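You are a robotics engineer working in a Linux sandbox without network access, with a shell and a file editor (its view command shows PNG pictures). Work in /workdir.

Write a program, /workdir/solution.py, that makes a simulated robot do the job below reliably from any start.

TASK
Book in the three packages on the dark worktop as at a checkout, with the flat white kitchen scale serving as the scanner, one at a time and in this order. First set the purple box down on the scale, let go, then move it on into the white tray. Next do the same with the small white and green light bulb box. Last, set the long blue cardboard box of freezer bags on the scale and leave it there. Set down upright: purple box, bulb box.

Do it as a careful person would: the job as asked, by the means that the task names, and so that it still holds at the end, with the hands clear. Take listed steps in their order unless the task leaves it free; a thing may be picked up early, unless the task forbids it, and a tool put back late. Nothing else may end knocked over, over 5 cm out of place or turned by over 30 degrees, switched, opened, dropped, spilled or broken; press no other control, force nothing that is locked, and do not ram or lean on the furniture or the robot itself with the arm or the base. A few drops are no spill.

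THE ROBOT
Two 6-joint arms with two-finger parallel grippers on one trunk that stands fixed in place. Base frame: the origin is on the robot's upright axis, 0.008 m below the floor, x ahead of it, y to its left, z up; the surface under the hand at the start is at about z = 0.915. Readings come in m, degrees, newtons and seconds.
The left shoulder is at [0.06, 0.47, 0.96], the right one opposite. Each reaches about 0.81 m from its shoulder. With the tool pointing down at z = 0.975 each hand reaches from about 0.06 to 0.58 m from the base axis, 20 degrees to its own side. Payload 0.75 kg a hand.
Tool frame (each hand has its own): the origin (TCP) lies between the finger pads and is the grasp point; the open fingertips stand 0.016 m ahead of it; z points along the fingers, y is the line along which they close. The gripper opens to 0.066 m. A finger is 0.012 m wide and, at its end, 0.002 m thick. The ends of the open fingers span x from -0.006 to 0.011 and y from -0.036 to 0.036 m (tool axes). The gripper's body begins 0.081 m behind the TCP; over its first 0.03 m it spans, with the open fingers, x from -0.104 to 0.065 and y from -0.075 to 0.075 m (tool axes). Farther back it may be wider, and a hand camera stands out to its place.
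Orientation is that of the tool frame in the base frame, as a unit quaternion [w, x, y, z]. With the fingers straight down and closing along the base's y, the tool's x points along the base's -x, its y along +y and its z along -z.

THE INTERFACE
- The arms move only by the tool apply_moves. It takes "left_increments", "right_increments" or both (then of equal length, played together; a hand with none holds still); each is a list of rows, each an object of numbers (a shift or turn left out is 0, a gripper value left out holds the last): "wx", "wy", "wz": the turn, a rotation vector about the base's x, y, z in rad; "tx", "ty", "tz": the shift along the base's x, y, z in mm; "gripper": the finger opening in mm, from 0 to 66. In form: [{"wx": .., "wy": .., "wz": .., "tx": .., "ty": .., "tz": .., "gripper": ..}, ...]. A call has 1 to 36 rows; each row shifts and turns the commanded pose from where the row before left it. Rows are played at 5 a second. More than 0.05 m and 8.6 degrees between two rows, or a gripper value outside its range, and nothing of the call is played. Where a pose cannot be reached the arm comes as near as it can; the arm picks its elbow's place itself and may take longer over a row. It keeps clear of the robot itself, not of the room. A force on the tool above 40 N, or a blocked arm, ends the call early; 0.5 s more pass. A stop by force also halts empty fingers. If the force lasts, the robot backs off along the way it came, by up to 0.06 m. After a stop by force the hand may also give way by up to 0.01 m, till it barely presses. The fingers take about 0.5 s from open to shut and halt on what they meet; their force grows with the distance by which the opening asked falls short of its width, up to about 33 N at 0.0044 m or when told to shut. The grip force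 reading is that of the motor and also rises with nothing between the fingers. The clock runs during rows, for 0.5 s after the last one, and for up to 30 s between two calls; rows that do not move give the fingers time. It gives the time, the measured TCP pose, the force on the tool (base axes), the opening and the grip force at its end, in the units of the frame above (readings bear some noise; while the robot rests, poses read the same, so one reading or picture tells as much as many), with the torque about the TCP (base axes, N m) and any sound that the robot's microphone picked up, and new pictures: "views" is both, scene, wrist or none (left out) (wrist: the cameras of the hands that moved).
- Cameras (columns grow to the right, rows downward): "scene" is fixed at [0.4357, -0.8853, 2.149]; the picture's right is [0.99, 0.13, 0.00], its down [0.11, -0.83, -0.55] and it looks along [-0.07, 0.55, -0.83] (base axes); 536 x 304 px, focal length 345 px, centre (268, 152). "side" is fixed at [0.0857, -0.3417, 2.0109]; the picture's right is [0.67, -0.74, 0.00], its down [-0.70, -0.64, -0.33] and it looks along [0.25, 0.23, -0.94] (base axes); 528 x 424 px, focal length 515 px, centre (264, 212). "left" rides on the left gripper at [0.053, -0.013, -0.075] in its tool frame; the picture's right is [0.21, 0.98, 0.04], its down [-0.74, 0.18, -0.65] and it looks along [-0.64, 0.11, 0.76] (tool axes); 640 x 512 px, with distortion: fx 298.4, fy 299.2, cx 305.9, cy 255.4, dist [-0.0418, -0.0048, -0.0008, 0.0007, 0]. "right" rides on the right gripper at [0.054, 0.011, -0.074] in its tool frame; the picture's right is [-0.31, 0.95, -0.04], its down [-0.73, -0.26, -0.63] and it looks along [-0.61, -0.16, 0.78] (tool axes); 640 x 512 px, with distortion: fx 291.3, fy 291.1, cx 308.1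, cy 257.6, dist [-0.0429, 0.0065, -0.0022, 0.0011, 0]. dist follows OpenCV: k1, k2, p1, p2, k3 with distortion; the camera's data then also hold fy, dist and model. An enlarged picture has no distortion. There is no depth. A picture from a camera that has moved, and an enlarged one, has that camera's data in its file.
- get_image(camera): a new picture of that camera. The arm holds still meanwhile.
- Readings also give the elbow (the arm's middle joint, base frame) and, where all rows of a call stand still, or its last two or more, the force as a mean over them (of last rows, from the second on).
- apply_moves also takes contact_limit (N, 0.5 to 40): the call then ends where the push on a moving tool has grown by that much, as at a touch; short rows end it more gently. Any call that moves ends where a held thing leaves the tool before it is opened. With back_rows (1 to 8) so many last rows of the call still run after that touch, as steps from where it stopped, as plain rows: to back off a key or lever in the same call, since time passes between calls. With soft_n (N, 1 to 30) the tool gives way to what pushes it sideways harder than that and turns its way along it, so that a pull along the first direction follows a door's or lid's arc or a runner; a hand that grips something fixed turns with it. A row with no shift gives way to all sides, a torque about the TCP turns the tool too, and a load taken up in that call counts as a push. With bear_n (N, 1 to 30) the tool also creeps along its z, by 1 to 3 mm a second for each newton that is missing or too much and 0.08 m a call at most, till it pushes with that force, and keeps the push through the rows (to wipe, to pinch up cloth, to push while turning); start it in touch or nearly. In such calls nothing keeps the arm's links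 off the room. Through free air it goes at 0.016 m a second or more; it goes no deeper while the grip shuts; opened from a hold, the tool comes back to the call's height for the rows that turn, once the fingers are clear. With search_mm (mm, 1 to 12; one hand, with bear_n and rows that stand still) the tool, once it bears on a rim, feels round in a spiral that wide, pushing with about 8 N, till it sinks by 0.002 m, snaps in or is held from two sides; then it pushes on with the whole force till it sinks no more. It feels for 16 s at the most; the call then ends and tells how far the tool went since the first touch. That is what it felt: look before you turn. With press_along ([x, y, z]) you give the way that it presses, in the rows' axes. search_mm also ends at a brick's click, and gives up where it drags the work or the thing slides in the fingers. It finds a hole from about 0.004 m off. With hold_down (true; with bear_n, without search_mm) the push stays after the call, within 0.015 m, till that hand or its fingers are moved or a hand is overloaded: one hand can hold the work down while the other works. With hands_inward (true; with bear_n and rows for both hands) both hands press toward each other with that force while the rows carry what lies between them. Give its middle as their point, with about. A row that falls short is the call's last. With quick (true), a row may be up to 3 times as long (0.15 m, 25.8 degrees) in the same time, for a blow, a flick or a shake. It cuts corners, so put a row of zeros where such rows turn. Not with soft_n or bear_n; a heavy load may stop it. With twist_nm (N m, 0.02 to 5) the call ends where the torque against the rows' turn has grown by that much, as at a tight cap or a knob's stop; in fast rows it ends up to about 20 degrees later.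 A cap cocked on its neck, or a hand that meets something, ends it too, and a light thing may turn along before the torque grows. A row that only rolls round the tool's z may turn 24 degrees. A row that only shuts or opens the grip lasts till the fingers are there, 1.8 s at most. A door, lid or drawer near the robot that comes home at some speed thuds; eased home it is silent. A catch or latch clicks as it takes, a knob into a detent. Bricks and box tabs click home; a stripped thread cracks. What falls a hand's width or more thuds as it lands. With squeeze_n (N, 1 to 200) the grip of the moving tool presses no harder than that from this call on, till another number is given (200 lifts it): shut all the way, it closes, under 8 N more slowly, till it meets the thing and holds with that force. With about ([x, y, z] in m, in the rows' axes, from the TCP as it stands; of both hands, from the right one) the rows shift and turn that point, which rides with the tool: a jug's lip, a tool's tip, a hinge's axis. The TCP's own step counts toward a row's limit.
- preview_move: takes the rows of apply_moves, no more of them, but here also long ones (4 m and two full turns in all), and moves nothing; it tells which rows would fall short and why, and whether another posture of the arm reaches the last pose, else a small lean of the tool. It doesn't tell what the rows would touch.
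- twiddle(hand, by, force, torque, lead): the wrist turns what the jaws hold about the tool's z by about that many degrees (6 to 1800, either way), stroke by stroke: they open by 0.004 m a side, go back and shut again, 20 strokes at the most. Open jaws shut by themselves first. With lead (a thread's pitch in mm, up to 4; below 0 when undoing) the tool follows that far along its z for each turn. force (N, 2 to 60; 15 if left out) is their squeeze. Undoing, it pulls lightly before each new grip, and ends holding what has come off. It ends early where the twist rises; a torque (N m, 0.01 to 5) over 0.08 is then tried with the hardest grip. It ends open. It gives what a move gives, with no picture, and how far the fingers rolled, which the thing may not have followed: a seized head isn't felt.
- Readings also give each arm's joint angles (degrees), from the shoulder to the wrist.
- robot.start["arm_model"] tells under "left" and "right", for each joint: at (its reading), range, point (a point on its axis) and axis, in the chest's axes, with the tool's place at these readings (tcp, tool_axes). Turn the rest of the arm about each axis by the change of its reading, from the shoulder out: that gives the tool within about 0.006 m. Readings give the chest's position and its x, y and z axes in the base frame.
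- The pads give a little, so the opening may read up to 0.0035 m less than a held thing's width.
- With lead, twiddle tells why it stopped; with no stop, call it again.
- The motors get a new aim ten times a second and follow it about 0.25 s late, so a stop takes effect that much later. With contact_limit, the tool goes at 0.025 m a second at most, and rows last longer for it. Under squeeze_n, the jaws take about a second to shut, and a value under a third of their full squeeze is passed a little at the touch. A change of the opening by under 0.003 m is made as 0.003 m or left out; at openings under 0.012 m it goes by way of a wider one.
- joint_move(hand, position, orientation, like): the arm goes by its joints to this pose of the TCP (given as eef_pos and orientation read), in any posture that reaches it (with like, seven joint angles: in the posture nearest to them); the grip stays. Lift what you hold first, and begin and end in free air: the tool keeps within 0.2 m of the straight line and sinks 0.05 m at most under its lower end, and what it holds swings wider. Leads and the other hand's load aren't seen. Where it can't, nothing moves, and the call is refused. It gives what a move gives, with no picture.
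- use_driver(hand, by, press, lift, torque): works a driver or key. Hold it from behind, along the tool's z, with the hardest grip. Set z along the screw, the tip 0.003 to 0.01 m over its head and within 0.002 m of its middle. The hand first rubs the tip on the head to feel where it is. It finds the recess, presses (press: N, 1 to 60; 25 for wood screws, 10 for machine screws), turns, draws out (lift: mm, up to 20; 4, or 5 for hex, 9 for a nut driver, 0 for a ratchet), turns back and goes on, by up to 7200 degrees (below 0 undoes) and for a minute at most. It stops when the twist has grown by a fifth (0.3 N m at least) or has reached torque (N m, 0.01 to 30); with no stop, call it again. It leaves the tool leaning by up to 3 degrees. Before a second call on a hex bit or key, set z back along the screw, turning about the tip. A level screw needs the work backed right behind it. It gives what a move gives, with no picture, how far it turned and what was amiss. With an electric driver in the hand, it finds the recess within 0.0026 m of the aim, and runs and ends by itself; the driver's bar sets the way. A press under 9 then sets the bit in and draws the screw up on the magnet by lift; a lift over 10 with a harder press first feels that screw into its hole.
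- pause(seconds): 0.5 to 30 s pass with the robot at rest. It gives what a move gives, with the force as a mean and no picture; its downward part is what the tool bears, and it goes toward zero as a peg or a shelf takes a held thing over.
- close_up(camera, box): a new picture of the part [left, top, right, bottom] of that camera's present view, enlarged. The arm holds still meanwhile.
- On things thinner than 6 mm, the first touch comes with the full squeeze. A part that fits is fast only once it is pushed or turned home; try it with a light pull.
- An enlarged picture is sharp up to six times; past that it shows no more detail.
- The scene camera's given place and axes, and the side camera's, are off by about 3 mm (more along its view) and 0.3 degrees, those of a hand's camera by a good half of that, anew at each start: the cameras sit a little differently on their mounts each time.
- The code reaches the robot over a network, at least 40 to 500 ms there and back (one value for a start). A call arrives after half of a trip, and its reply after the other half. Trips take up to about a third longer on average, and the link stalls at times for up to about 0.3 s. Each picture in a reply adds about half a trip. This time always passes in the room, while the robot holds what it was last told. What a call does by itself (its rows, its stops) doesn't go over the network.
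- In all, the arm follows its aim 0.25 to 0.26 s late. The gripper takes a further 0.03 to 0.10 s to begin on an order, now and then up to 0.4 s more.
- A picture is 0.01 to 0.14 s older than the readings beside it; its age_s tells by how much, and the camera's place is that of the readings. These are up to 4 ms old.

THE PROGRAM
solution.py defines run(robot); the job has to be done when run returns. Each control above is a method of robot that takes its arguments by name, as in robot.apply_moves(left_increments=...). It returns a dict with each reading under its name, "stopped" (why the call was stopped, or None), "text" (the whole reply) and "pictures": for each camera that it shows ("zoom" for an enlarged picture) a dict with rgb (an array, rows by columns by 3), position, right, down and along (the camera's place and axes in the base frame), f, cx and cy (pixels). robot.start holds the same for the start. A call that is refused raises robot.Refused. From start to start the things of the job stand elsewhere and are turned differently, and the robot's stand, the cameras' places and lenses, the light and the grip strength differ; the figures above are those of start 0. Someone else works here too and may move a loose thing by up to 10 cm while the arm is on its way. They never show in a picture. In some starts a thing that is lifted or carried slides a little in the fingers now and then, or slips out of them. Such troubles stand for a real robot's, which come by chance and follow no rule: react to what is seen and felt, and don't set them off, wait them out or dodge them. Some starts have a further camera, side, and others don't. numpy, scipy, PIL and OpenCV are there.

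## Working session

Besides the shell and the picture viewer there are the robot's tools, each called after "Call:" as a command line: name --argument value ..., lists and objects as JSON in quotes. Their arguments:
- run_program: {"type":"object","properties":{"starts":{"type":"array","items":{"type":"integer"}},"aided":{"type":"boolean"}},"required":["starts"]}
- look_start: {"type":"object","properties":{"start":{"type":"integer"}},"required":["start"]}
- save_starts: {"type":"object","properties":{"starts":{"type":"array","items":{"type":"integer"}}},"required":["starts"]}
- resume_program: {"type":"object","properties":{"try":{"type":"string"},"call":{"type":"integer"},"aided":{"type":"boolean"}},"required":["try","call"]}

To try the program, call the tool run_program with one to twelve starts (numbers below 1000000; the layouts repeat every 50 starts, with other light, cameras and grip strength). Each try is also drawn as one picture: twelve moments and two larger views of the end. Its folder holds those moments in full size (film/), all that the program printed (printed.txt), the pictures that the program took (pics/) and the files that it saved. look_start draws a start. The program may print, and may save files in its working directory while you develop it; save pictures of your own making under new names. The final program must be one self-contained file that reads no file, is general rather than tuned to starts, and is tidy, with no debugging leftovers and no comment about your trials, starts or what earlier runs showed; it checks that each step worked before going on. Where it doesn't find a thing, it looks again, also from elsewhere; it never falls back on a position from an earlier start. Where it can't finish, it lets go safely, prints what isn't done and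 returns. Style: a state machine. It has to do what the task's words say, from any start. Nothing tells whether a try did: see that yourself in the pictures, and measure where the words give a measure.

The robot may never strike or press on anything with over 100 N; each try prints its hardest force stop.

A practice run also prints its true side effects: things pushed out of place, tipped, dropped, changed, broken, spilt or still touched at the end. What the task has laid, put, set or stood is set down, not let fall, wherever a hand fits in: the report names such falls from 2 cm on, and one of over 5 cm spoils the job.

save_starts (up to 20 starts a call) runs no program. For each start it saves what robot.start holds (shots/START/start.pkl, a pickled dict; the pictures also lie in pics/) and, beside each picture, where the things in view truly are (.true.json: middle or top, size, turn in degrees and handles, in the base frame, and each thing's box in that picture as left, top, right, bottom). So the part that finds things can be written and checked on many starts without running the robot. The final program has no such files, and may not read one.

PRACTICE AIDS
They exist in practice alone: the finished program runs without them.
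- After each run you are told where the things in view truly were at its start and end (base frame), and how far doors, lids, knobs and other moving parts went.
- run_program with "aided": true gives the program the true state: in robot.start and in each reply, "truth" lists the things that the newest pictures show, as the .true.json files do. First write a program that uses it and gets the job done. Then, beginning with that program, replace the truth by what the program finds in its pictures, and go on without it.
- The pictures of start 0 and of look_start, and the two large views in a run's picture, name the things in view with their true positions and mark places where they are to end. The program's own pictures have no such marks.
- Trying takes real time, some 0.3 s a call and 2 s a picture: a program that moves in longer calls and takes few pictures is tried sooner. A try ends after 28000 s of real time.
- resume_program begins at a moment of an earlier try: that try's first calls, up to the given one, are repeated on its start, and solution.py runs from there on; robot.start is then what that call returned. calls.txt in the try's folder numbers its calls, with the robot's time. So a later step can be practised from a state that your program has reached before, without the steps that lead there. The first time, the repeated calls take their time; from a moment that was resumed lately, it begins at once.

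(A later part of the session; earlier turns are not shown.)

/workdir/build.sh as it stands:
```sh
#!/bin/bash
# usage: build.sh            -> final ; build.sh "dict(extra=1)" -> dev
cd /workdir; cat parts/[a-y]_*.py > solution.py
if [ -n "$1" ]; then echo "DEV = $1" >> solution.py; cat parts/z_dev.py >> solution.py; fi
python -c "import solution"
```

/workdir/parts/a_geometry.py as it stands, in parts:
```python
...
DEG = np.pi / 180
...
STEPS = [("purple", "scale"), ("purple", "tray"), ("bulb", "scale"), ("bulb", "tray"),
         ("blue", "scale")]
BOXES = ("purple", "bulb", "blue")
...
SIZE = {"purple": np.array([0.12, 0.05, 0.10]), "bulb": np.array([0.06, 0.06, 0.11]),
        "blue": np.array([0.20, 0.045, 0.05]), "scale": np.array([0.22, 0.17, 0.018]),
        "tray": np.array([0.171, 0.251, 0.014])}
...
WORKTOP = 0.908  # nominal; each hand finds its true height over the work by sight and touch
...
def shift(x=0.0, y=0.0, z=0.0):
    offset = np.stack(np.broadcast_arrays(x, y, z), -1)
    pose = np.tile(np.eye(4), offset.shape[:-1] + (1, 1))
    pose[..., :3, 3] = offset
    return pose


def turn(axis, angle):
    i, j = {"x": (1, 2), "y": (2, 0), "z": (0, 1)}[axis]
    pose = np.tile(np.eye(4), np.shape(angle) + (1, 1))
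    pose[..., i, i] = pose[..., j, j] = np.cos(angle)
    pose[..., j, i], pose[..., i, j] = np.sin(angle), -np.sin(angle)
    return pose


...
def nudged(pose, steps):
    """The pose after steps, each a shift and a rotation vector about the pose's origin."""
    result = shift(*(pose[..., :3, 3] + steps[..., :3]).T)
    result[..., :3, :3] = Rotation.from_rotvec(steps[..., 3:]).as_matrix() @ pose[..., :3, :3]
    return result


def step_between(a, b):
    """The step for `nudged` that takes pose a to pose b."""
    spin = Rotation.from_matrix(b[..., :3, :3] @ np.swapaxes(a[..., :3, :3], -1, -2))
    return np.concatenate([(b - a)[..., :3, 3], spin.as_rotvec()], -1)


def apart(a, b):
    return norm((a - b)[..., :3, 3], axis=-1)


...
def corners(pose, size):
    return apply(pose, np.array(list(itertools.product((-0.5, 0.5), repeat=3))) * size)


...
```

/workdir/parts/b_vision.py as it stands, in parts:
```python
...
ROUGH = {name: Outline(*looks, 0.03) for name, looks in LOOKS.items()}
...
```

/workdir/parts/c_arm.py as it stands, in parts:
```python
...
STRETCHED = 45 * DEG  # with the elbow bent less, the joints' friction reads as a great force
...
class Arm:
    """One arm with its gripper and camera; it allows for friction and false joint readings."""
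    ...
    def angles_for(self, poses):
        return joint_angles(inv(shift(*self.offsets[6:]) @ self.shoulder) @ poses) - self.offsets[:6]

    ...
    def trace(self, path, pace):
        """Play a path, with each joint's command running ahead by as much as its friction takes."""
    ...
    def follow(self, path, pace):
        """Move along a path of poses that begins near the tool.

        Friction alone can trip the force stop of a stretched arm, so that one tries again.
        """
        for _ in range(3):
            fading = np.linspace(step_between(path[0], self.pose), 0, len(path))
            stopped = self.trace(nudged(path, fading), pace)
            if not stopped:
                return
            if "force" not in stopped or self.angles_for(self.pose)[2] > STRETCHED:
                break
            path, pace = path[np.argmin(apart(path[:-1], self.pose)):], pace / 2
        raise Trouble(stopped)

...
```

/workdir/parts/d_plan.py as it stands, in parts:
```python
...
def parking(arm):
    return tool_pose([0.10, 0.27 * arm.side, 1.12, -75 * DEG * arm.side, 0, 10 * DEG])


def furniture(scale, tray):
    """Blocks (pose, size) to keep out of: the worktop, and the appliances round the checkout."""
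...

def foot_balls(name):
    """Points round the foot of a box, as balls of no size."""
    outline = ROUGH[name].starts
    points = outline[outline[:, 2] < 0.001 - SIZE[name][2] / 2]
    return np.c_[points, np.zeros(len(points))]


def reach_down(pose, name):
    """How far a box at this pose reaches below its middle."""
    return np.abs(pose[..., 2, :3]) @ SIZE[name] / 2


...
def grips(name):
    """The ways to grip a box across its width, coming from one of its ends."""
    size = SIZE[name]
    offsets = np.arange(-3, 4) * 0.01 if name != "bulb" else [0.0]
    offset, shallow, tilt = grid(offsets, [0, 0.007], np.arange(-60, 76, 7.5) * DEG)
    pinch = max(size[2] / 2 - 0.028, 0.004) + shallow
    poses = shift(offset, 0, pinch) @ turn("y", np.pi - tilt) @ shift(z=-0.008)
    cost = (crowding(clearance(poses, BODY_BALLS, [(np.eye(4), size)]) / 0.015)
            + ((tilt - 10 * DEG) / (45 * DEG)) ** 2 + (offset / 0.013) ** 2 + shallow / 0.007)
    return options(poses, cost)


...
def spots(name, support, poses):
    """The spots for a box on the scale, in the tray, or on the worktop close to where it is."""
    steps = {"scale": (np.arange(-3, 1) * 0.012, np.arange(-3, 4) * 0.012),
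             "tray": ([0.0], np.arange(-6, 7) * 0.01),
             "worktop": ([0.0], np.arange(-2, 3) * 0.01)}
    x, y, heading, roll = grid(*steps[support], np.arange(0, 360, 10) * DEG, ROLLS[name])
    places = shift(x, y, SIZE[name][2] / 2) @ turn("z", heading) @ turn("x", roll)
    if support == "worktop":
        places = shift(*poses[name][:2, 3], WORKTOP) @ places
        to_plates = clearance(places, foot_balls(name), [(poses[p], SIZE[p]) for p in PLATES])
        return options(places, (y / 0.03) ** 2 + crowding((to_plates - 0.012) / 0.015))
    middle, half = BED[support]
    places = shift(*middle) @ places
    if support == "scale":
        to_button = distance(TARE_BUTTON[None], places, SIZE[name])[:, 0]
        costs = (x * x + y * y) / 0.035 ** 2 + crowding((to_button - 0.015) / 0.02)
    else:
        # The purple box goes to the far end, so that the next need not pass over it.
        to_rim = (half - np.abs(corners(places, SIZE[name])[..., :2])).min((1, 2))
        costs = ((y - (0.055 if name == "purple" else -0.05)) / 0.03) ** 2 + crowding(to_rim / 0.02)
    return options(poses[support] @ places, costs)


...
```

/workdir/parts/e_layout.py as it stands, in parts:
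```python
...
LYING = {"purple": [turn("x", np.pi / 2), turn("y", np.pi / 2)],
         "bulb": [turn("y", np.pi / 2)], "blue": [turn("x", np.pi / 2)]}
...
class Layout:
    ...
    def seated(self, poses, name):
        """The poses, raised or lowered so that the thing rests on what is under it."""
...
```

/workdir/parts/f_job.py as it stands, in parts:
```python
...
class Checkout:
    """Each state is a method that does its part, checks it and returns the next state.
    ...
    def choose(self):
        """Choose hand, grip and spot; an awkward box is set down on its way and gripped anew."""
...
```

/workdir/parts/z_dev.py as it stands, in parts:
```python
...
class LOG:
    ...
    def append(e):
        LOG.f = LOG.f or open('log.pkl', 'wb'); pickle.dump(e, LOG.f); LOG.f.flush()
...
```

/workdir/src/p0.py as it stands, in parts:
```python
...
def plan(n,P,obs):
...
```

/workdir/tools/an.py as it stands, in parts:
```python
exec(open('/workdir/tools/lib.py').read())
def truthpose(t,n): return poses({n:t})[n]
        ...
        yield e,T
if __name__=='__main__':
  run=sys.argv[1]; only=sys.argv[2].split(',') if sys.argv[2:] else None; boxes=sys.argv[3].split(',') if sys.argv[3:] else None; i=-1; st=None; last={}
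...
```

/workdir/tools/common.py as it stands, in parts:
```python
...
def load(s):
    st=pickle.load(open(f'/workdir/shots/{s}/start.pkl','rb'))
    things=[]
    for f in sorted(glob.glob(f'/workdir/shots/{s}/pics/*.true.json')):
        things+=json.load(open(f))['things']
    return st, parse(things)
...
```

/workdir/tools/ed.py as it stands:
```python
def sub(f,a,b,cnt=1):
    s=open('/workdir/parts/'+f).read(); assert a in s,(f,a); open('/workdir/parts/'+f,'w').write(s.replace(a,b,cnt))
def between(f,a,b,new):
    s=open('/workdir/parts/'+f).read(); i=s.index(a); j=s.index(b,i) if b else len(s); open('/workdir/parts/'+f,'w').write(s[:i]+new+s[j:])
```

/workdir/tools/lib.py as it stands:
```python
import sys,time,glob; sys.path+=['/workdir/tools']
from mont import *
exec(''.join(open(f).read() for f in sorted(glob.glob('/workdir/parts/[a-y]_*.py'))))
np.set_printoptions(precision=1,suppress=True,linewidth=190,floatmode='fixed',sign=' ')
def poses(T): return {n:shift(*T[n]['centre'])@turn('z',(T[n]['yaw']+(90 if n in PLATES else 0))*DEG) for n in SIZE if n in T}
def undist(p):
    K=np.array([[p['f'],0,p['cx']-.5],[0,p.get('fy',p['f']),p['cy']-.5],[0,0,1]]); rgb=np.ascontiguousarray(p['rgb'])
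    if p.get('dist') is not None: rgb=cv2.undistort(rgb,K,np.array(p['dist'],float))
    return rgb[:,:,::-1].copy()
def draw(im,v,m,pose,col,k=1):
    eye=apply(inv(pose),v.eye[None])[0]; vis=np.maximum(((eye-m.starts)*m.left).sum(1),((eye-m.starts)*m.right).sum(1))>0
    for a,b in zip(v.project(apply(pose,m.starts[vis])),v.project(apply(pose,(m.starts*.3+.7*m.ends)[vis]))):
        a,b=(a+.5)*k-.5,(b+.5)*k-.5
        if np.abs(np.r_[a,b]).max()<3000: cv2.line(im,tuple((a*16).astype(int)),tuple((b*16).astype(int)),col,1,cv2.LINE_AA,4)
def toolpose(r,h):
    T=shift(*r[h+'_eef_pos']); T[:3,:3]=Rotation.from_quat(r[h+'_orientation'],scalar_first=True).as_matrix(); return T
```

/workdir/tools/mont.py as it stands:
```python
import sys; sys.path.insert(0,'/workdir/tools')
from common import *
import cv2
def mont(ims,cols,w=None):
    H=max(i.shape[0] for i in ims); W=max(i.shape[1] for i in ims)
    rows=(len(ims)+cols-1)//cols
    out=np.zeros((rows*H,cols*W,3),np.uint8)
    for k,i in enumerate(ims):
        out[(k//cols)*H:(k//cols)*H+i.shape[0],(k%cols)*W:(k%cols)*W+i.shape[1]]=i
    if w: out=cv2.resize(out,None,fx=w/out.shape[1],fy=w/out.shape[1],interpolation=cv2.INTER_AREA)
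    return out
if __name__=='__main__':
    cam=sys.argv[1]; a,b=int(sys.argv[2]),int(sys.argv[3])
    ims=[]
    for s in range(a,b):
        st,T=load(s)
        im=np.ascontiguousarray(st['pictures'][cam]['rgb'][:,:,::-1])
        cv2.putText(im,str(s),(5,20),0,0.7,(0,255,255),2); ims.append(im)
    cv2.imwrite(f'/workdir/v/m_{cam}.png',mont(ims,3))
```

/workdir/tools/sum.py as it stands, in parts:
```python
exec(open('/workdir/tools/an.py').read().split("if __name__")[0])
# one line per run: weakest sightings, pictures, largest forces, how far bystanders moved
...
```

Call:
run_program --starts '[112,116,123]' --aided true

```text
start 112: the program ran to its end; ended at 347 s after 261 calls; force stops 3, the hardest at 40 N; side effects: none; picture: runs/019_start112/film.png
truly, at the start (base frame, m): household box middle [0.343, -0.173, 0.962], turned -68.0 degrees; kitchen scale pan top [0.444, -0.019, 0.93], turned -101.0 degrees; fruit tray top [0.436, 0.242, 0.918], turned -90.0 degrees; bulb box middle [0.451, -0.298, 0.967], turned 122.0 degrees; household box middle [0.378, -0.445, 0.937], turned 31.0 degrees; kitchen scale tare button middle [0.331, -0.053, 0.931], slid to -0.0 (shut 0.0, open 0.002); kitchen scale middle [0.426, -0.016, 0.921], turned -101.0 degrees; mini oven function dial middle [0.565, -0.08, 1.129], turned to 0.0 degrees (shut 0.0, open 140.0); fruit tray middle [0.436, 0.242, 0.919], turned -90.0 degrees; mini oven timer dial middle [0.565, -0.08, 1.033], turned to 0.0 degrees (shut 0.0, open 240.0); mini oven temperature dial middle [0.565, -0.08, 1.224], turned to 0.0 degrees (shut 0.0, open 240.0); blender plug middle [0.561, -0.308, 0.936], turned 2.0 degrees; mini oven door middle [0.607, 0.196, 1.124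], turned to 0.0 degrees (shut 0.0, open 86.0); blender speed dial middle [0.667, -0.3, 1.012], turned to 0.0 degrees (shut 0.0, open 120.0); worktop drawer middle [0.54, 0.075, 0.766], slid to 0.0 (shut 0.0, open 0.4)
truly, at the end (base frame, m): household box middle [0.439, 0.291, 0.968], turned 0.0 degrees; kitchen scale pan top [0.444, -0.019, 0.93], turned -101.0 degrees; fruit tray top [0.437, 0.242, 0.918], turned -90.0 degrees; bulb box middle [0.436, 0.191, 0.973], turned -171.0 degrees; household box middle [0.435, -0.024, 0.955], turned 59.0 degrees; kitchen scale tare button middle [0.331, -0.053, 0.931], slid to -0.0 (shut 0.0, open 0.002); fruit tray middle [0.437, 0.242, 0.919], turned -90.0 degrees
truly, parts that move: kitchen scale tare button slides from 0 (shut) to 2 (open) mm: -0 at the start, -0 to -0 on the way, -0 at the end; mini oven function dial turns from 0 (shut) to 140 (open) degrees: 0 at the start, 0 to 0 on the way, 0 at the end; mini oven timer dial turns from 0 (shut) to 240 (open) degrees: 0 at the start, 0 to 0 on the way, 0 at the end; mini oven temperature dial turns from 0 (shut) to 240 (open) degrees: 0 at the start, 0 to 0 on the way, 0 at the end; mini oven door turns from 0 (shut) to 86 (open) degrees: 0 at the start, 0 to 0 on the way, 0 at the end; blender speed dial turns from 0 (shut) to 120 (open) degrees: 0 at the start, 0 to 0 on the way, 0 at the end; worktop drawer slides from 0 (shut) to 400 (open) mm: 0 at the start, 0 to 0 on the way, 0 at the end; drill bit case lid turns from 0 (shut) to 100 (open) degrees: 0 at the start, 0 to 0 on the way, 0 at the end
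done: purple box, scale
done: purple box, tray
DROP ('bulb', 'scale') [ 444.9 -151.7  999.2]
carry: stopped in row 5 (right hand): the force on the tool passed its limit at 40 N (the readings are from after the stop); the commanded pose is now the measured one
done: bulb box, scale
done: bulb box, tray
DROP ('blue', 'scale') [ 413.0 -228.5  971.9]
carry: the blue box is not in the fingers
done: blue box, scale

start 116: the program ran to its end; ended at 482 s after 281 calls; force stops 0; side effects: none; picture: runs/019_start116/film.png
truly, at the start (base frame, m): household box middle [0.402, -0.165, 0.95], turned -98.0 degrees; kitchen scale pan top [0.378, 0.015, 0.918], turned -80.0 degrees; fruit tray top [0.323, 0.263, 0.906], turned -88.0 degrees; bulb box middle [0.425, -0.374, 0.955], turned 133.0 degrees; household box middle [0.276, -0.444, 0.925], turned -80.0 degrees; kitchen scale middle [0.36, 0.012, 0.909], turned -80.0 degrees; kitchen scale tare button middle [0.285, -0.057, 0.919], slid to -0.0 (shut 0.0, open 0.002); mini oven function dial middle [0.49, -0.026, 1.117], turned to 0.0 degrees (shut 0.0, open 140.0); mini oven timer dial middle [0.49, -0.026, 1.021], turned to 0.0 degrees (shut 0.0, open 240.0); mini oven temperature dial middle [0.49, -0.026, 1.212], turned to 0.0 degrees (shut 0.0, open 240.0); blender plug middle [0.513, -0.254, 0.924], turned 9.0 degrees; mini oven door middle [0.5, 0.253, 1.112], turned to 0.0 degrees (shut 0.0, open 86.0); fruit tray middle [0.323, 0.263, 0.907], turned -88.0 degrees; blender speed dial middle [0.617, -0.234, 1.0], turned to 0.0 degrees (shut 0.0, open 120.0); drill bit case middle [0.672, -0.108, 1.031], turned -93.0 degrees; drill bit case lid middle [0.672, -0.086, 1.031],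 turned to 0.0 degrees (shut 0.0, open 100.0)
truly, at the end (base frame, m): household box middle [0.32, 0.317, 0.956], turned 1.0 degrees; kitchen scale pan top [0.378, 0.015, 0.918], turned -80.0 degrees; fruit tray top [0.325, 0.26, 0.906], turned -89.0 degrees; bulb box middle [0.325, 0.208, 0.961], turned 172.0 degrees; household box middle [0.372, -0.001, 0.943], turned -110.0 degrees; fruit tray middle [0.325, 0.26, 0.907], turned -89.0 degrees; kitchen scale tare button middle [0.285, -0.057, 0.919], slid to -0.0 (shut 0.0, open 0.002); mini oven door middle [0.5, 0.253, 1.112], turned to 0.0 degrees (shut 0.0, open 86.0); kitchen scale middle [0.36, 0.012, 0.909], turned -80.0 degrees; washing machine power button middle [0.207, 0.6, 0.832], slid to -0.0 (shut 0.0, open 0.003)
truly, parts that move: kitchen scale tare button slides from 0 (shut) to 2 (open) mm: -0 at the start, -0 to -0 on the way, -0 at the end; mini oven function dial turns from 0 (shut) to 140 (open) degrees: 0 at the start, 0 to 0 on the way, 0 at the end; mini oven timer dial turns from 0 (shut) to 240 (open) degrees: 0 at the start, 0 to 0 on the way, 0 at the end; mini oven temperature dial turns from 0 (shut) to 240 (open) degrees: 0 at the start, 0 to 0 on the way, 0 at the end; mini oven door turns from 0 (shut) to 86 (open) degrees: 0 at the start, 0 to 0 on the way, 0 at the end; blender speed dial turns from 0 (shut) to 120 (open) degrees: 0 at the start, 0 to 0 on the way, 0 at the end; drill bit case lid turns from 0 (shut) to 100 (open) degrees: 0 at the start, 0 to 0 on the way, 0 at the end; mini oven rack slides from 0 (shut) to 140 (open) mm: 0 at the start, 0 to 0 on the way, 0 at the end
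done: purple box, scale
done: purple box, tray
DROP ('bulb', 'scale') [ 398.2 -183.2 1000.5]
carry: the bulb box is not in the fingers
approach: the bulb box is not where it was
done: bulb box, scale
done: bulb box, tray
DROP ('blue', 'scale') [ 345.3 -141.8  967.6]
carry: the blue box is not in the fingers
done: blue box, scale

start 123: the program ran to its end; ended at 260 s after 140 calls; force stops 0; side effects: bulb box tipped; bulb box was let fall 3 cm into its place; picture: runs/019_start123/film.png
truly, at the start (base frame, m): household box middle [0.499, -0.148, 0.966], turned 3.0 degrees; kitchen scale pan top [0.479, 0.026, 0.934], turned -90.0 degrees; fruit tray top [0.44, 0.265, 0.922], turned -89.0 degrees; bulb box middle [0.503, -0.299, 0.971], turned 169.0 degrees; household box middle [0.427, -0.408, 0.941], turned 21.0 degrees; kitchen scale tare button middle [0.375, -0.028, 0.936], slid to -0.0 (shut 0.0, open 0.002); kitchen scale middle [0.461, 0.026, 0.925], turned -90.0 degrees; fruit tray middle [0.44, 0.265, 0.923], turned -89.0 degrees; mini oven function dial middle [0.596, -0.023, 1.134], turned to 0.0 degrees (shut 0.0, open 140.0); mini oven timer dial middle [0.596, -0.023, 1.037], turned to 0.0 degrees (shut 0.0, open 240.0); mini oven temperature dial middle [0.596, -0.023, 1.228], turned to 0.0 degrees (shut 0.0, open 240.0); blender plug middle [0.608, -0.251, 0.941], turned 6.0 degrees; mini oven door middle [0.618, 0.255, 1.129], turned to 0.0 degrees (shut 0.0, open 86.0); blender speed dial middle [0.713, -0.236, 1.016], turned to 0.0 degrees (shut 0.0, open 120.0)
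truly, at the end (base frame, m): household box middle [0.443, 0.316, 0.972], turned -179.0 degrees; kitchen scale pan top [0.479, 0.026, 0.934], turned -90.0 degrees; fruit tray top [0.44, 0.265, 0.922], turned -89.0 degrees; bulb box middle [0.463, -0.129, 0.946], turned 99.0 degrees; household box middle [0.427, -0.408, 0.941], turned 21.0 degrees; fruit tray middle [0.44, 0.265, 0.923], turned -89.0 degrees; kitchen scale tare button middle [0.375, -0.028, 0.936], slid to -0.0 (shut 0.0, open 0.002)
truly, parts that move: kitchen scale tare button slides from 0 (shut) to 2 (open) mm: -0 at the start, -0 to -0 on the way, -0 at the end; mini oven function dial turns from 0 (shut) to 140 (open) degrees: 0 at the start, 0 to 0 on the way, 0 at the end; mini oven timer dial turns from 0 (shut) to 240 (open) degrees: 0 at the start, 0 to 0 on the way, 0 at the end; mini oven temperature dial turns from 0 (shut) to 240 (open) degrees: 0 at the start, 0 to 0 on the way, 0 at the end; mini oven door turns from 0 (shut) to 86 (open) degrees: 0 at the start, 0 to 0 on the way, 0 at the end; blender speed dial turns from 0 (shut) to 120 (open) degrees: 0 at the start, 0 to 0 on the way, 0 at the end; drill bit case lid turns from 0 (shut) to 100 (open) degrees: 0 at the start, 0 to 0 on the way, 0 at the end; worktop drawer slides from 0 (shut) to 400 (open) mm: 0 at the start, 0 to 0 on the way, 0 at the end
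done: purple box, scale
done: purple box, tray
DROP ('bulb', 'scale') [ 483.2 -102.1  997.7]
carry: the bulb box is not in the fingers
choose: no hand can take the bulb box
choose: no hand can take the bulb box
choose: no hand can take the bulb box
choose: no hand can take the bulb box
choose: no hand can take the bulb box
choose: no hand can take the bulb box
Not done: bulb box to the scale; bulb box to the tray; blue box to the scale (choose: no hand can take the bulb box)
```

```bash
cd /workdir && python tools/sum.py runs/019_* | cut -c1-300; for s in 112 116 123; do python tools/an.py runs/019_start$s approach 'bulb>scale,blue>scale,bulb>worktop' | grep get_image; done; python tools/an.py runs/019_start112 all | grep -B3 stopped | cut -c1-110;  python tools/an.py runs/019_start123 survey,search | grep "accept bulb" | tail -2; python - <<'E'
exec(open('/workdir/tools/an.py').read().split("if __name__")[0])
for n in BOXES:
    g=grips(n); t=180-Rotation.from_matrix(g.poses[:,:3,:3]).as_euler('ZXY',degrees=True)[:,2]%360
    print(n,{round(a):round(g.costs[np.isclose(t,a)].min(),1) for a in sorted(set(t.round(3)))}.__repr__().replace('np.float64',''))
E
```

```text
start112 rS lT rS rec lT rS rec rS  | beliefs sc59 tr66 pu55 bu59 bl60 | missed bl bu bu bl bu bu | zooms 37 unlearnt 0 wrist [ 63  67  71] Fz 9 18 14 | moved | cpu 50 mem 234
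start116 rS lT rS rec rec rS lT rS rec rS  | beliefs sc57 tr76 pu61 bl63 bu56 | missed bu bu | zooms 28 unlearnt 0 wrist [ 36  55  68] Fz 8 6 18 | moved bulb90@118app | cpu 49 mem 224
start123 rS lT rS rec rec rec rec rec rec rec giv  | beliefs sc66 tr70 pu64 bl62 bu57 | missed | zooms 15 unlearnt 0 wrist [ 71  73  73] Fz 6 5 13 | moved | cpu 44 mem 224
   91 get_image right ([0.451, -0.298, 0.967], 122.0, 0)
   185 get_image right ([0.378, -0.445, 0.937], 31.0, 0)
   220 get_image right ([0.428, -0.241, 0.937], 49.0, 0)
   87 get_image right ([0.425, -0.374, 0.955], 133.0, 0)
   119 get_image right ([0.291, -0.127, 0.955], -179.0, 0)
   131 get_image right ([0.291, -0.127, 0.955], -179.0, 0)
   214 get_image right ([0.276, -0.444, 0.925], -80.0, 0)
   246 get_image right ([0.389, -0.152, 0.935], -99.0, 6)
   97 get_image right ([0.503, -0.299, 0.971], 169.0, 0)
      inhand 0.74 [-2.0  0.1 -1.8 -0.4 -0.6 -0.3]
      inhand 0.27 [-6.0  0.7 25.3 -1.1 11.5  0.1]
   105 r n7 cmd [-4.5 80.4 -1.1] got [-2.4 77.4 -2.7] F [-12 -13  -5] 0.0581 
   106 r n36 cmd [ -2.4  -7.3 -16.7] got [ 14.9  13.7   5.2] F [ 21  20  16] 0.0581 stopped in row 26 (right h
   107 r n30 cmd [-21.2 -22.9 -30.6] got [-2.5 -0.5  1.6] F [ 19  18  18] 0.0581 stopped in row 5 (right hand)
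   108 r n36 cmd [ -9.9 -13.0 -24.1] got [-1.8  0.5  2.1] F [ 20  19  18] 0.0581 stopped in row 5 (right hand)
      accept bulb 0.61 [  0.5  -0.1  -8.0 -15.4  88.7   1.4]
      accept bulb 0.61 [  0.5  -0.1  -8.0 -15.4  88.7   1.4]
purple {-60: (3.1), -52: (2.2), -45: (1.5), -38: (1.1), -30: (0.8), -22: (0.5), -15: (0.3), -8: (0.2), 0: (0.0), 8: (0.0), 15: (0.0), 22: (0.1), 30: (0.2), 38: (0.4), 45: (0.6), 52: (1.2), 60: (1.9), 68: (2.3), 75: (2.5)}
bulb {-60: (2.4), -52: (1.9), -45: (1.5), -38: (1.1), -30: (0.8), -22: (0.5), -15: (0.3), -8: (0.2), 0: (0.0), 8: (0.0), 15: (0.0), 22: (0.1), 30: (0.2), 38: (0.4), 45: (0.6), 52: (0.9), 60: (1.2), 68: (1.6), 75: (2.1)}
blue {-60: (3.9), -52: (2.1), -45: (1.5), -38: (1.1), -30: (0.8), -22: (0.5), -15: (0.3), -8: (0.2), 0: (0.0), 8: (0.0), 15: (0.0), 22: (0.1), 30: (0.2), 38: (1.0), 45: (3.1), 52: (3.5), 60: (4.4), 68: (8.7)}
```

```bash
cd /workdir && cat > tools/t_lying.py <<'E'
exec(open('/workdir/tools/lib.py').read())
class R: Refused=KeyError
rng=np.random.default_rng(1); name=sys.argv[1]; out=[]
for s in range(0,40,2):
    st,T=load(s); P=poses(T)
    if len(P)<5: continue
    r=R(); r.start=dict(st)
    for h,sd in(('left',1),('right',-1)):
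        a=Arm(r,h); p=parking(a); r.start[h+'_eef_pos']=p[:3,3]; r.start[h+'_orientation']=Rotation.from_matrix(p[:3,:3]).as_quat(scalar_first=True)
    c=Checkout(r); c.poses.update(P); c.furniture=furniture(P['scale'],P['tray']); c.steps=STEPS[2*BOXES.index(name):]
    for n in BOXES[:BOXES.index(name)]: c.poses[n]=spots(n,'tray',P).poses[0]
    h=rng.uniform(-180,180); xy=(P[name][:2,3]*.6+P['scale'][:2,3]*.4) if name!='purple' else P[name][:2,3]
    c.poses[name]=c.layout.seated(shift(*xy,1)@turn('z',h*DEG)@LYING[name][-1],name)
    t=time.time()
    try: c.choose(); o=f"{c.arm.name[0]}{c.support[0]}{c.plan.cost:.0f}"
    except Trouble: o='--'
    out.append((round(h),o))
print(sorted(out),round(time.time()-t,1))
E
for n in bulb purple blue; do python tools/t_lying.py $n; done
```

```text
[(-170, 'rs2'), (-132, 'rs2'), (-128, 'rs2'), (-107, 'rs3'), (-86, 'rs1'), (-71, 'rs2'), (-68, 'rs1'), (-61, 'rs1'), (-35, 'rs3'), (-33, 'rs10'), (-28, 'rs2'), (-17, 'rs33'), (4, '--'), (14, '--'), (18, '--'), (91, 'rs3'), (104, 'rs1'), (118, 'rs2'), (162, 'rs1'), (162, 'rs2')] 0.5
[(-170, 'rs2'), (-132, 'rs2'), (-128, 'rs2'), (-107, 'rs4'), (-86, 'rs25'), (-71, 'rs4'), (-68, 'rs3'), (-61, 'rs3'), (-35, 'rs5'), (-33, 'rs18'), (-28, 'rs6'), (-17, '--'), (4, '--'), (14, '--'), (18, '--'), (91, 'ls7'), (104, 'ls2'), (118, 'ls2'), (162, 'ls1'), (162, 'rs2')] 3.1
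[(-170, 'rs0'), (-132, 'rs1'), (-128, 'rs0'), (-107, 'rs0'), (-86, 'rs0'), (-71, 'rs0'), (-68, 'rs0'), (-61, 'rs1'), (-35, 'rs0'), (-33, 'rs0'), (-28, 'rs0'), (-17, 'rs2'), (4, 'rs1'), (14, 'rs2'), (18, 'rs1'), (91, 'rs1'), (104, 'rs0'), (118, 'rs0'), (162, 'rs0'), (162, 'rs0')] 0.8
```

```bash
cd /workdir && python - <<'E'
exec(open('tools/ed.py').read())
between('d_plan.py','''def foot_balls(name):''','''def reach_down''','''def box_balls(name):
    """The corners of a box and points round its foot, as balls of no size."""
    outline = ROUGH[name].starts
    points = np.r_[corners(np.eye(4), SIZE[name]), outline[outline[:, 2] < 0.001 - SIZE[name][2] / 2]]
    return np.c_[points, np.zeros(len(points))]


''')
sub('d_plan.py','foot_balls','box_balls',9)
sub('d_plan.py','np.arange(-2, 3) * 0.01)}','np.arange(-4, 2) * 0.015)}')
sub('d_plan.py','''        places = shift(*poses[name][:2, 3], WORKTOP) @ places
''','''        if name != "blue" and poses[name][2, 2] < 0.5:  # a fallen box may just be turned round
            lying = shift(*-poses[name][:3, 3]) @ poses[name]
            places = np.r_[places, shift(x, y, reach_down(lying, name)) @ turn("z", heading) @ lying]
        y, places = places[:, 1, 3], shift(*poses[name][:2, 3], WORKTOP) @ places
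''')
between('c_arm.py','''        for _ in range(3):
            fading''','''            path, pace = path[np''','''        for attempt in range(3):
            start = self.pose
            stopped = self.trace(nudged(path, np.linspace(step_between(path[0], start), 0, len(path))), pace)
            if not stopped:
                return
            stuck = attempt and apart(start, self.pose) < 0.005
            if stuck or "force" not in stopped or self.angles_for(self.pose)[2] > STRETCHED:
                break
''')
E
for n in bulb purple; do python tools/t_lying.py $n; done; python tools/t_plan.py 15 21 22 | cut -c1-250;  ./build.sh "dict(drop=('bulb>scale',),tip=1)"
```

```text
[(-170, 'rs2'), (-132, 'rs2'), (-128, 'rs2'), (-107, 'rs3'), (-86, 'rs1'), (-71, 'rs2'), (-68, 'rs1'), (-61, 'rs1'), (-35, 'rs3'), (-33, 'rs10'), (-28, 'rs3'), (-17, 'rs33'), (4, '--'), (14, '--'), (18, '--'), (91, 'rs3'), (104, 'rs1'), (118, 'rs2'), (162, 'rs1'), (162, 'rs1')] 0.5
[(-170, 'rs2'), (-132, 'rs2'), (-128, 'rs2'), (-107, 'rs4'), (-86, 'rs25'), (-71, 'rs4'), (-68, 'rs3'), (-61, 'rs3'), (-35, 'rs5'), (-33, 'rs18'), (-28, 'rs6'), (-17, '--'), (4, '--'), (14, '--'), (18, '--'), (91, 'ls7'), (104, 'ls2'), (118, 'ls2'), (162, 'ls1'), (162, 'rs2')] 3.3Traceback (most recent call last):
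  File "/workdir/tools/t_plan.py", line 33, in <module>
    x=go(C.planner(a),a,C.entry(SO)); at(a,C.aloft(C.entry(0)@inv(p.grip))); x+=go(C.planner(a,n),a,C.aloft(p.spot),n,p.grip)
                                                                                ~~^^^^^^^^^^^^^^^^^^^^^^^^^^^^^^^^^^^^^^^^^^^
  File "/workdir/tools/t_plan.py", line 16, in go
    if a: c=np.minimum(c,clearance(path@inv(a[1]),foot_balls(a[0]),pl.fixed[1:]+pl.loose))
                                                  ^^^^^^^^^^
NameError: name 'foot_balls' is not defined. Did you mean: 'box_balls'?
```

Call:
run_program --starts '[123]' --aided true

```text
start 123: the program ran to its end; ended at 260 s after 140 calls; force stops 0; side effects: bulb box tipped; bulb box was let fall 4 cm into its place; picture: runs/020_start123/film.png
truly, at the start (base frame, m): household box middle [0.499, -0.148, 0.966], turned 3.0 degrees; kitchen scale pan top [0.479, 0.026, 0.934], turned -90.0 degrees; fruit tray top [0.44, 0.265, 0.922], turned -89.0 degrees; bulb box middle [0.503, -0.299, 0.971], turned 169.0 degrees; household box middle [0.427, -0.408, 0.941], turned 21.0 degrees; kitchen scale tare button middle [0.375, -0.028, 0.936], slid to -0.0 (shut 0.0, open 0.002); kitchen scale middle [0.461, 0.026, 0.925], turned -90.0 degrees; fruit tray middle [0.44, 0.265, 0.923], turned -89.0 degrees; mini oven function dial middle [0.596, -0.023, 1.134], turned to 0.0 degrees (shut 0.0, open 140.0); mini oven timer dial middle [0.596, -0.023, 1.037], turned to 0.0 degrees (shut 0.0, open 240.0); mini oven temperature dial middle [0.596, -0.023, 1.228], turned to 0.0 degrees (shut 0.0, open 240.0); blender plug middle [0.608, -0.251, 0.941], turned 6.0 degrees; mini oven door middle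 [0.618, 0.255, 1.129], turned to 0.0 degrees (shut 0.0, open 86.0); blender speed dial middle [0.713, -0.236, 1.016], turned to 0.0 degrees (shut 0.0, open 120.0)
truly, at the end (base frame, m): household box middle [0.445, 0.316, 0.972], turned -179.0 degrees; kitchen scale pan top [0.479, 0.026, 0.934], turned -90.0 degrees; fruit tray top [0.441, 0.265, 0.922], turned -89.0 degrees; bulb box middle [0.468, -0.116, 0.946], turned 116.0 degrees; household box middle [0.427, -0.408, 0.941], turned 21.0 degrees; fruit tray middle [0.441, 0.265, 0.923], turned -89.0 degrees; kitchen scale tare button middle [0.375, -0.028, 0.936], slid to -0.0 (shut 0.0, open 0.002)
truly, parts that move: kitchen scale tare button slides from 0 (shut) to 2 (open) mm: -0 at the start, -0 to -0 on the way, -0 at the end; mini oven function dial turns from 0 (shut) to 140 (open) degrees: 0 at the start, 0 to 0 on the way, 0 at the end; mini oven timer dial turns from 0 (shut) to 240 (open) degrees: 0 at the start, 0 to 0 on the way, 0 at the end; mini oven temperature dial turns from 0 (shut) to 240 (open) degrees: 0 at the start, 0 to 0 on the way, 0 at the end; mini oven door turns from 0 (shut) to 86 (open) degrees: 0 at the start, 0 to 0 on the way, 0 at the end; blender speed dial turns from 0 (shut) to 120 (open) degrees: 0 at the start, 0 to 0 on the way, 0 at the end; drill bit case lid turns from 0 (shut) to 100 (open) degrees: 0 at the start, 0 to 0 on the way, 0 at the end; worktop drawer slides from 0 (shut) to 400 (open) mm: 0 at the start, 0 to 0 on the way, 0 at the end
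done: purple box, scale
done: purple box, tray
DROP ('bulb', 'scale') [481.6 -95.6 998.6]
carry: the bulb box is not in the fingers
choose: no hand can take the bulb box
choose: no hand can take the bulb box
choose: no hand can take the bulb box
choose: no hand can take the bulb box
choose: no hand can take the bulb box
choose: no hand can take the bulb box
Not done: bulb box to the scale; bulb box to the tray; blue box to the scale (choose: no hand can take the bulb box)
```

```bash
cd /workdir && sed -i 's/foot_balls/box_balls/' tools/t_plan.py && python - <<'E'
exec(open('tools/ed.py').read())
sub('d_plan.py','np.arange(-60, 76, 7.5) * DEG)','np.r_[-60:76:7.5, 90, 105] * DEG)')
E
for n in bulb purple; do python tools/t_lying.py $n; done; python tools/t_plan.py 15 21 22 | cut -c1-250
```

```text
[(-170, 'rs2'), (-132, 'rs2'), (-128, 'rs2'), (-107, 'rs3'), (-86, 'rs1'), (-71, 'rs2'), (-68, 'rs1'), (-61, 'rs1'), (-35, 'rs3'), (-33, 'rw5'), (-28, 'rs3'), (-17, 'rw6'), (4, 'rw9'), (14, 'rw6'), (18, '--'), (91, 'rs3'), (104, 'rs1'), (118, 'rs2'), (162, 'rs1'), (162, 'rs1')] 0.5
[(-170, 'rs2'), (-132, 'rs2'), (-128, 'rs2'), (-107, 'rs4'), (-86, 'rs25'), (-71, 'rs4'), (-68, 'rs3'), (-61, 'rs3'), (-35, 'rs5'), (-33, 'rw15'), (-28, 'rs6'), (-17, 'rs13'), (4, 'rw9'), (14, 'rw28'), (18, '--'), (91, 'ls7'), (104, 'ls2'), (118, 'ls2'), (162, 'ls1'), (162, 'rs2')] 3.3
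15 |rW7 b40 c6|rS5 t68 b40|lS2|lS1|lS1|lS1|lS1 31s
21 |rS8 t52 b33|lS1|lS1|lS1|lS1|lS1|lS1 18s
22 |rW4|rS4 t52|lS1|lS1|lS1|lS1|lS1 27s
```

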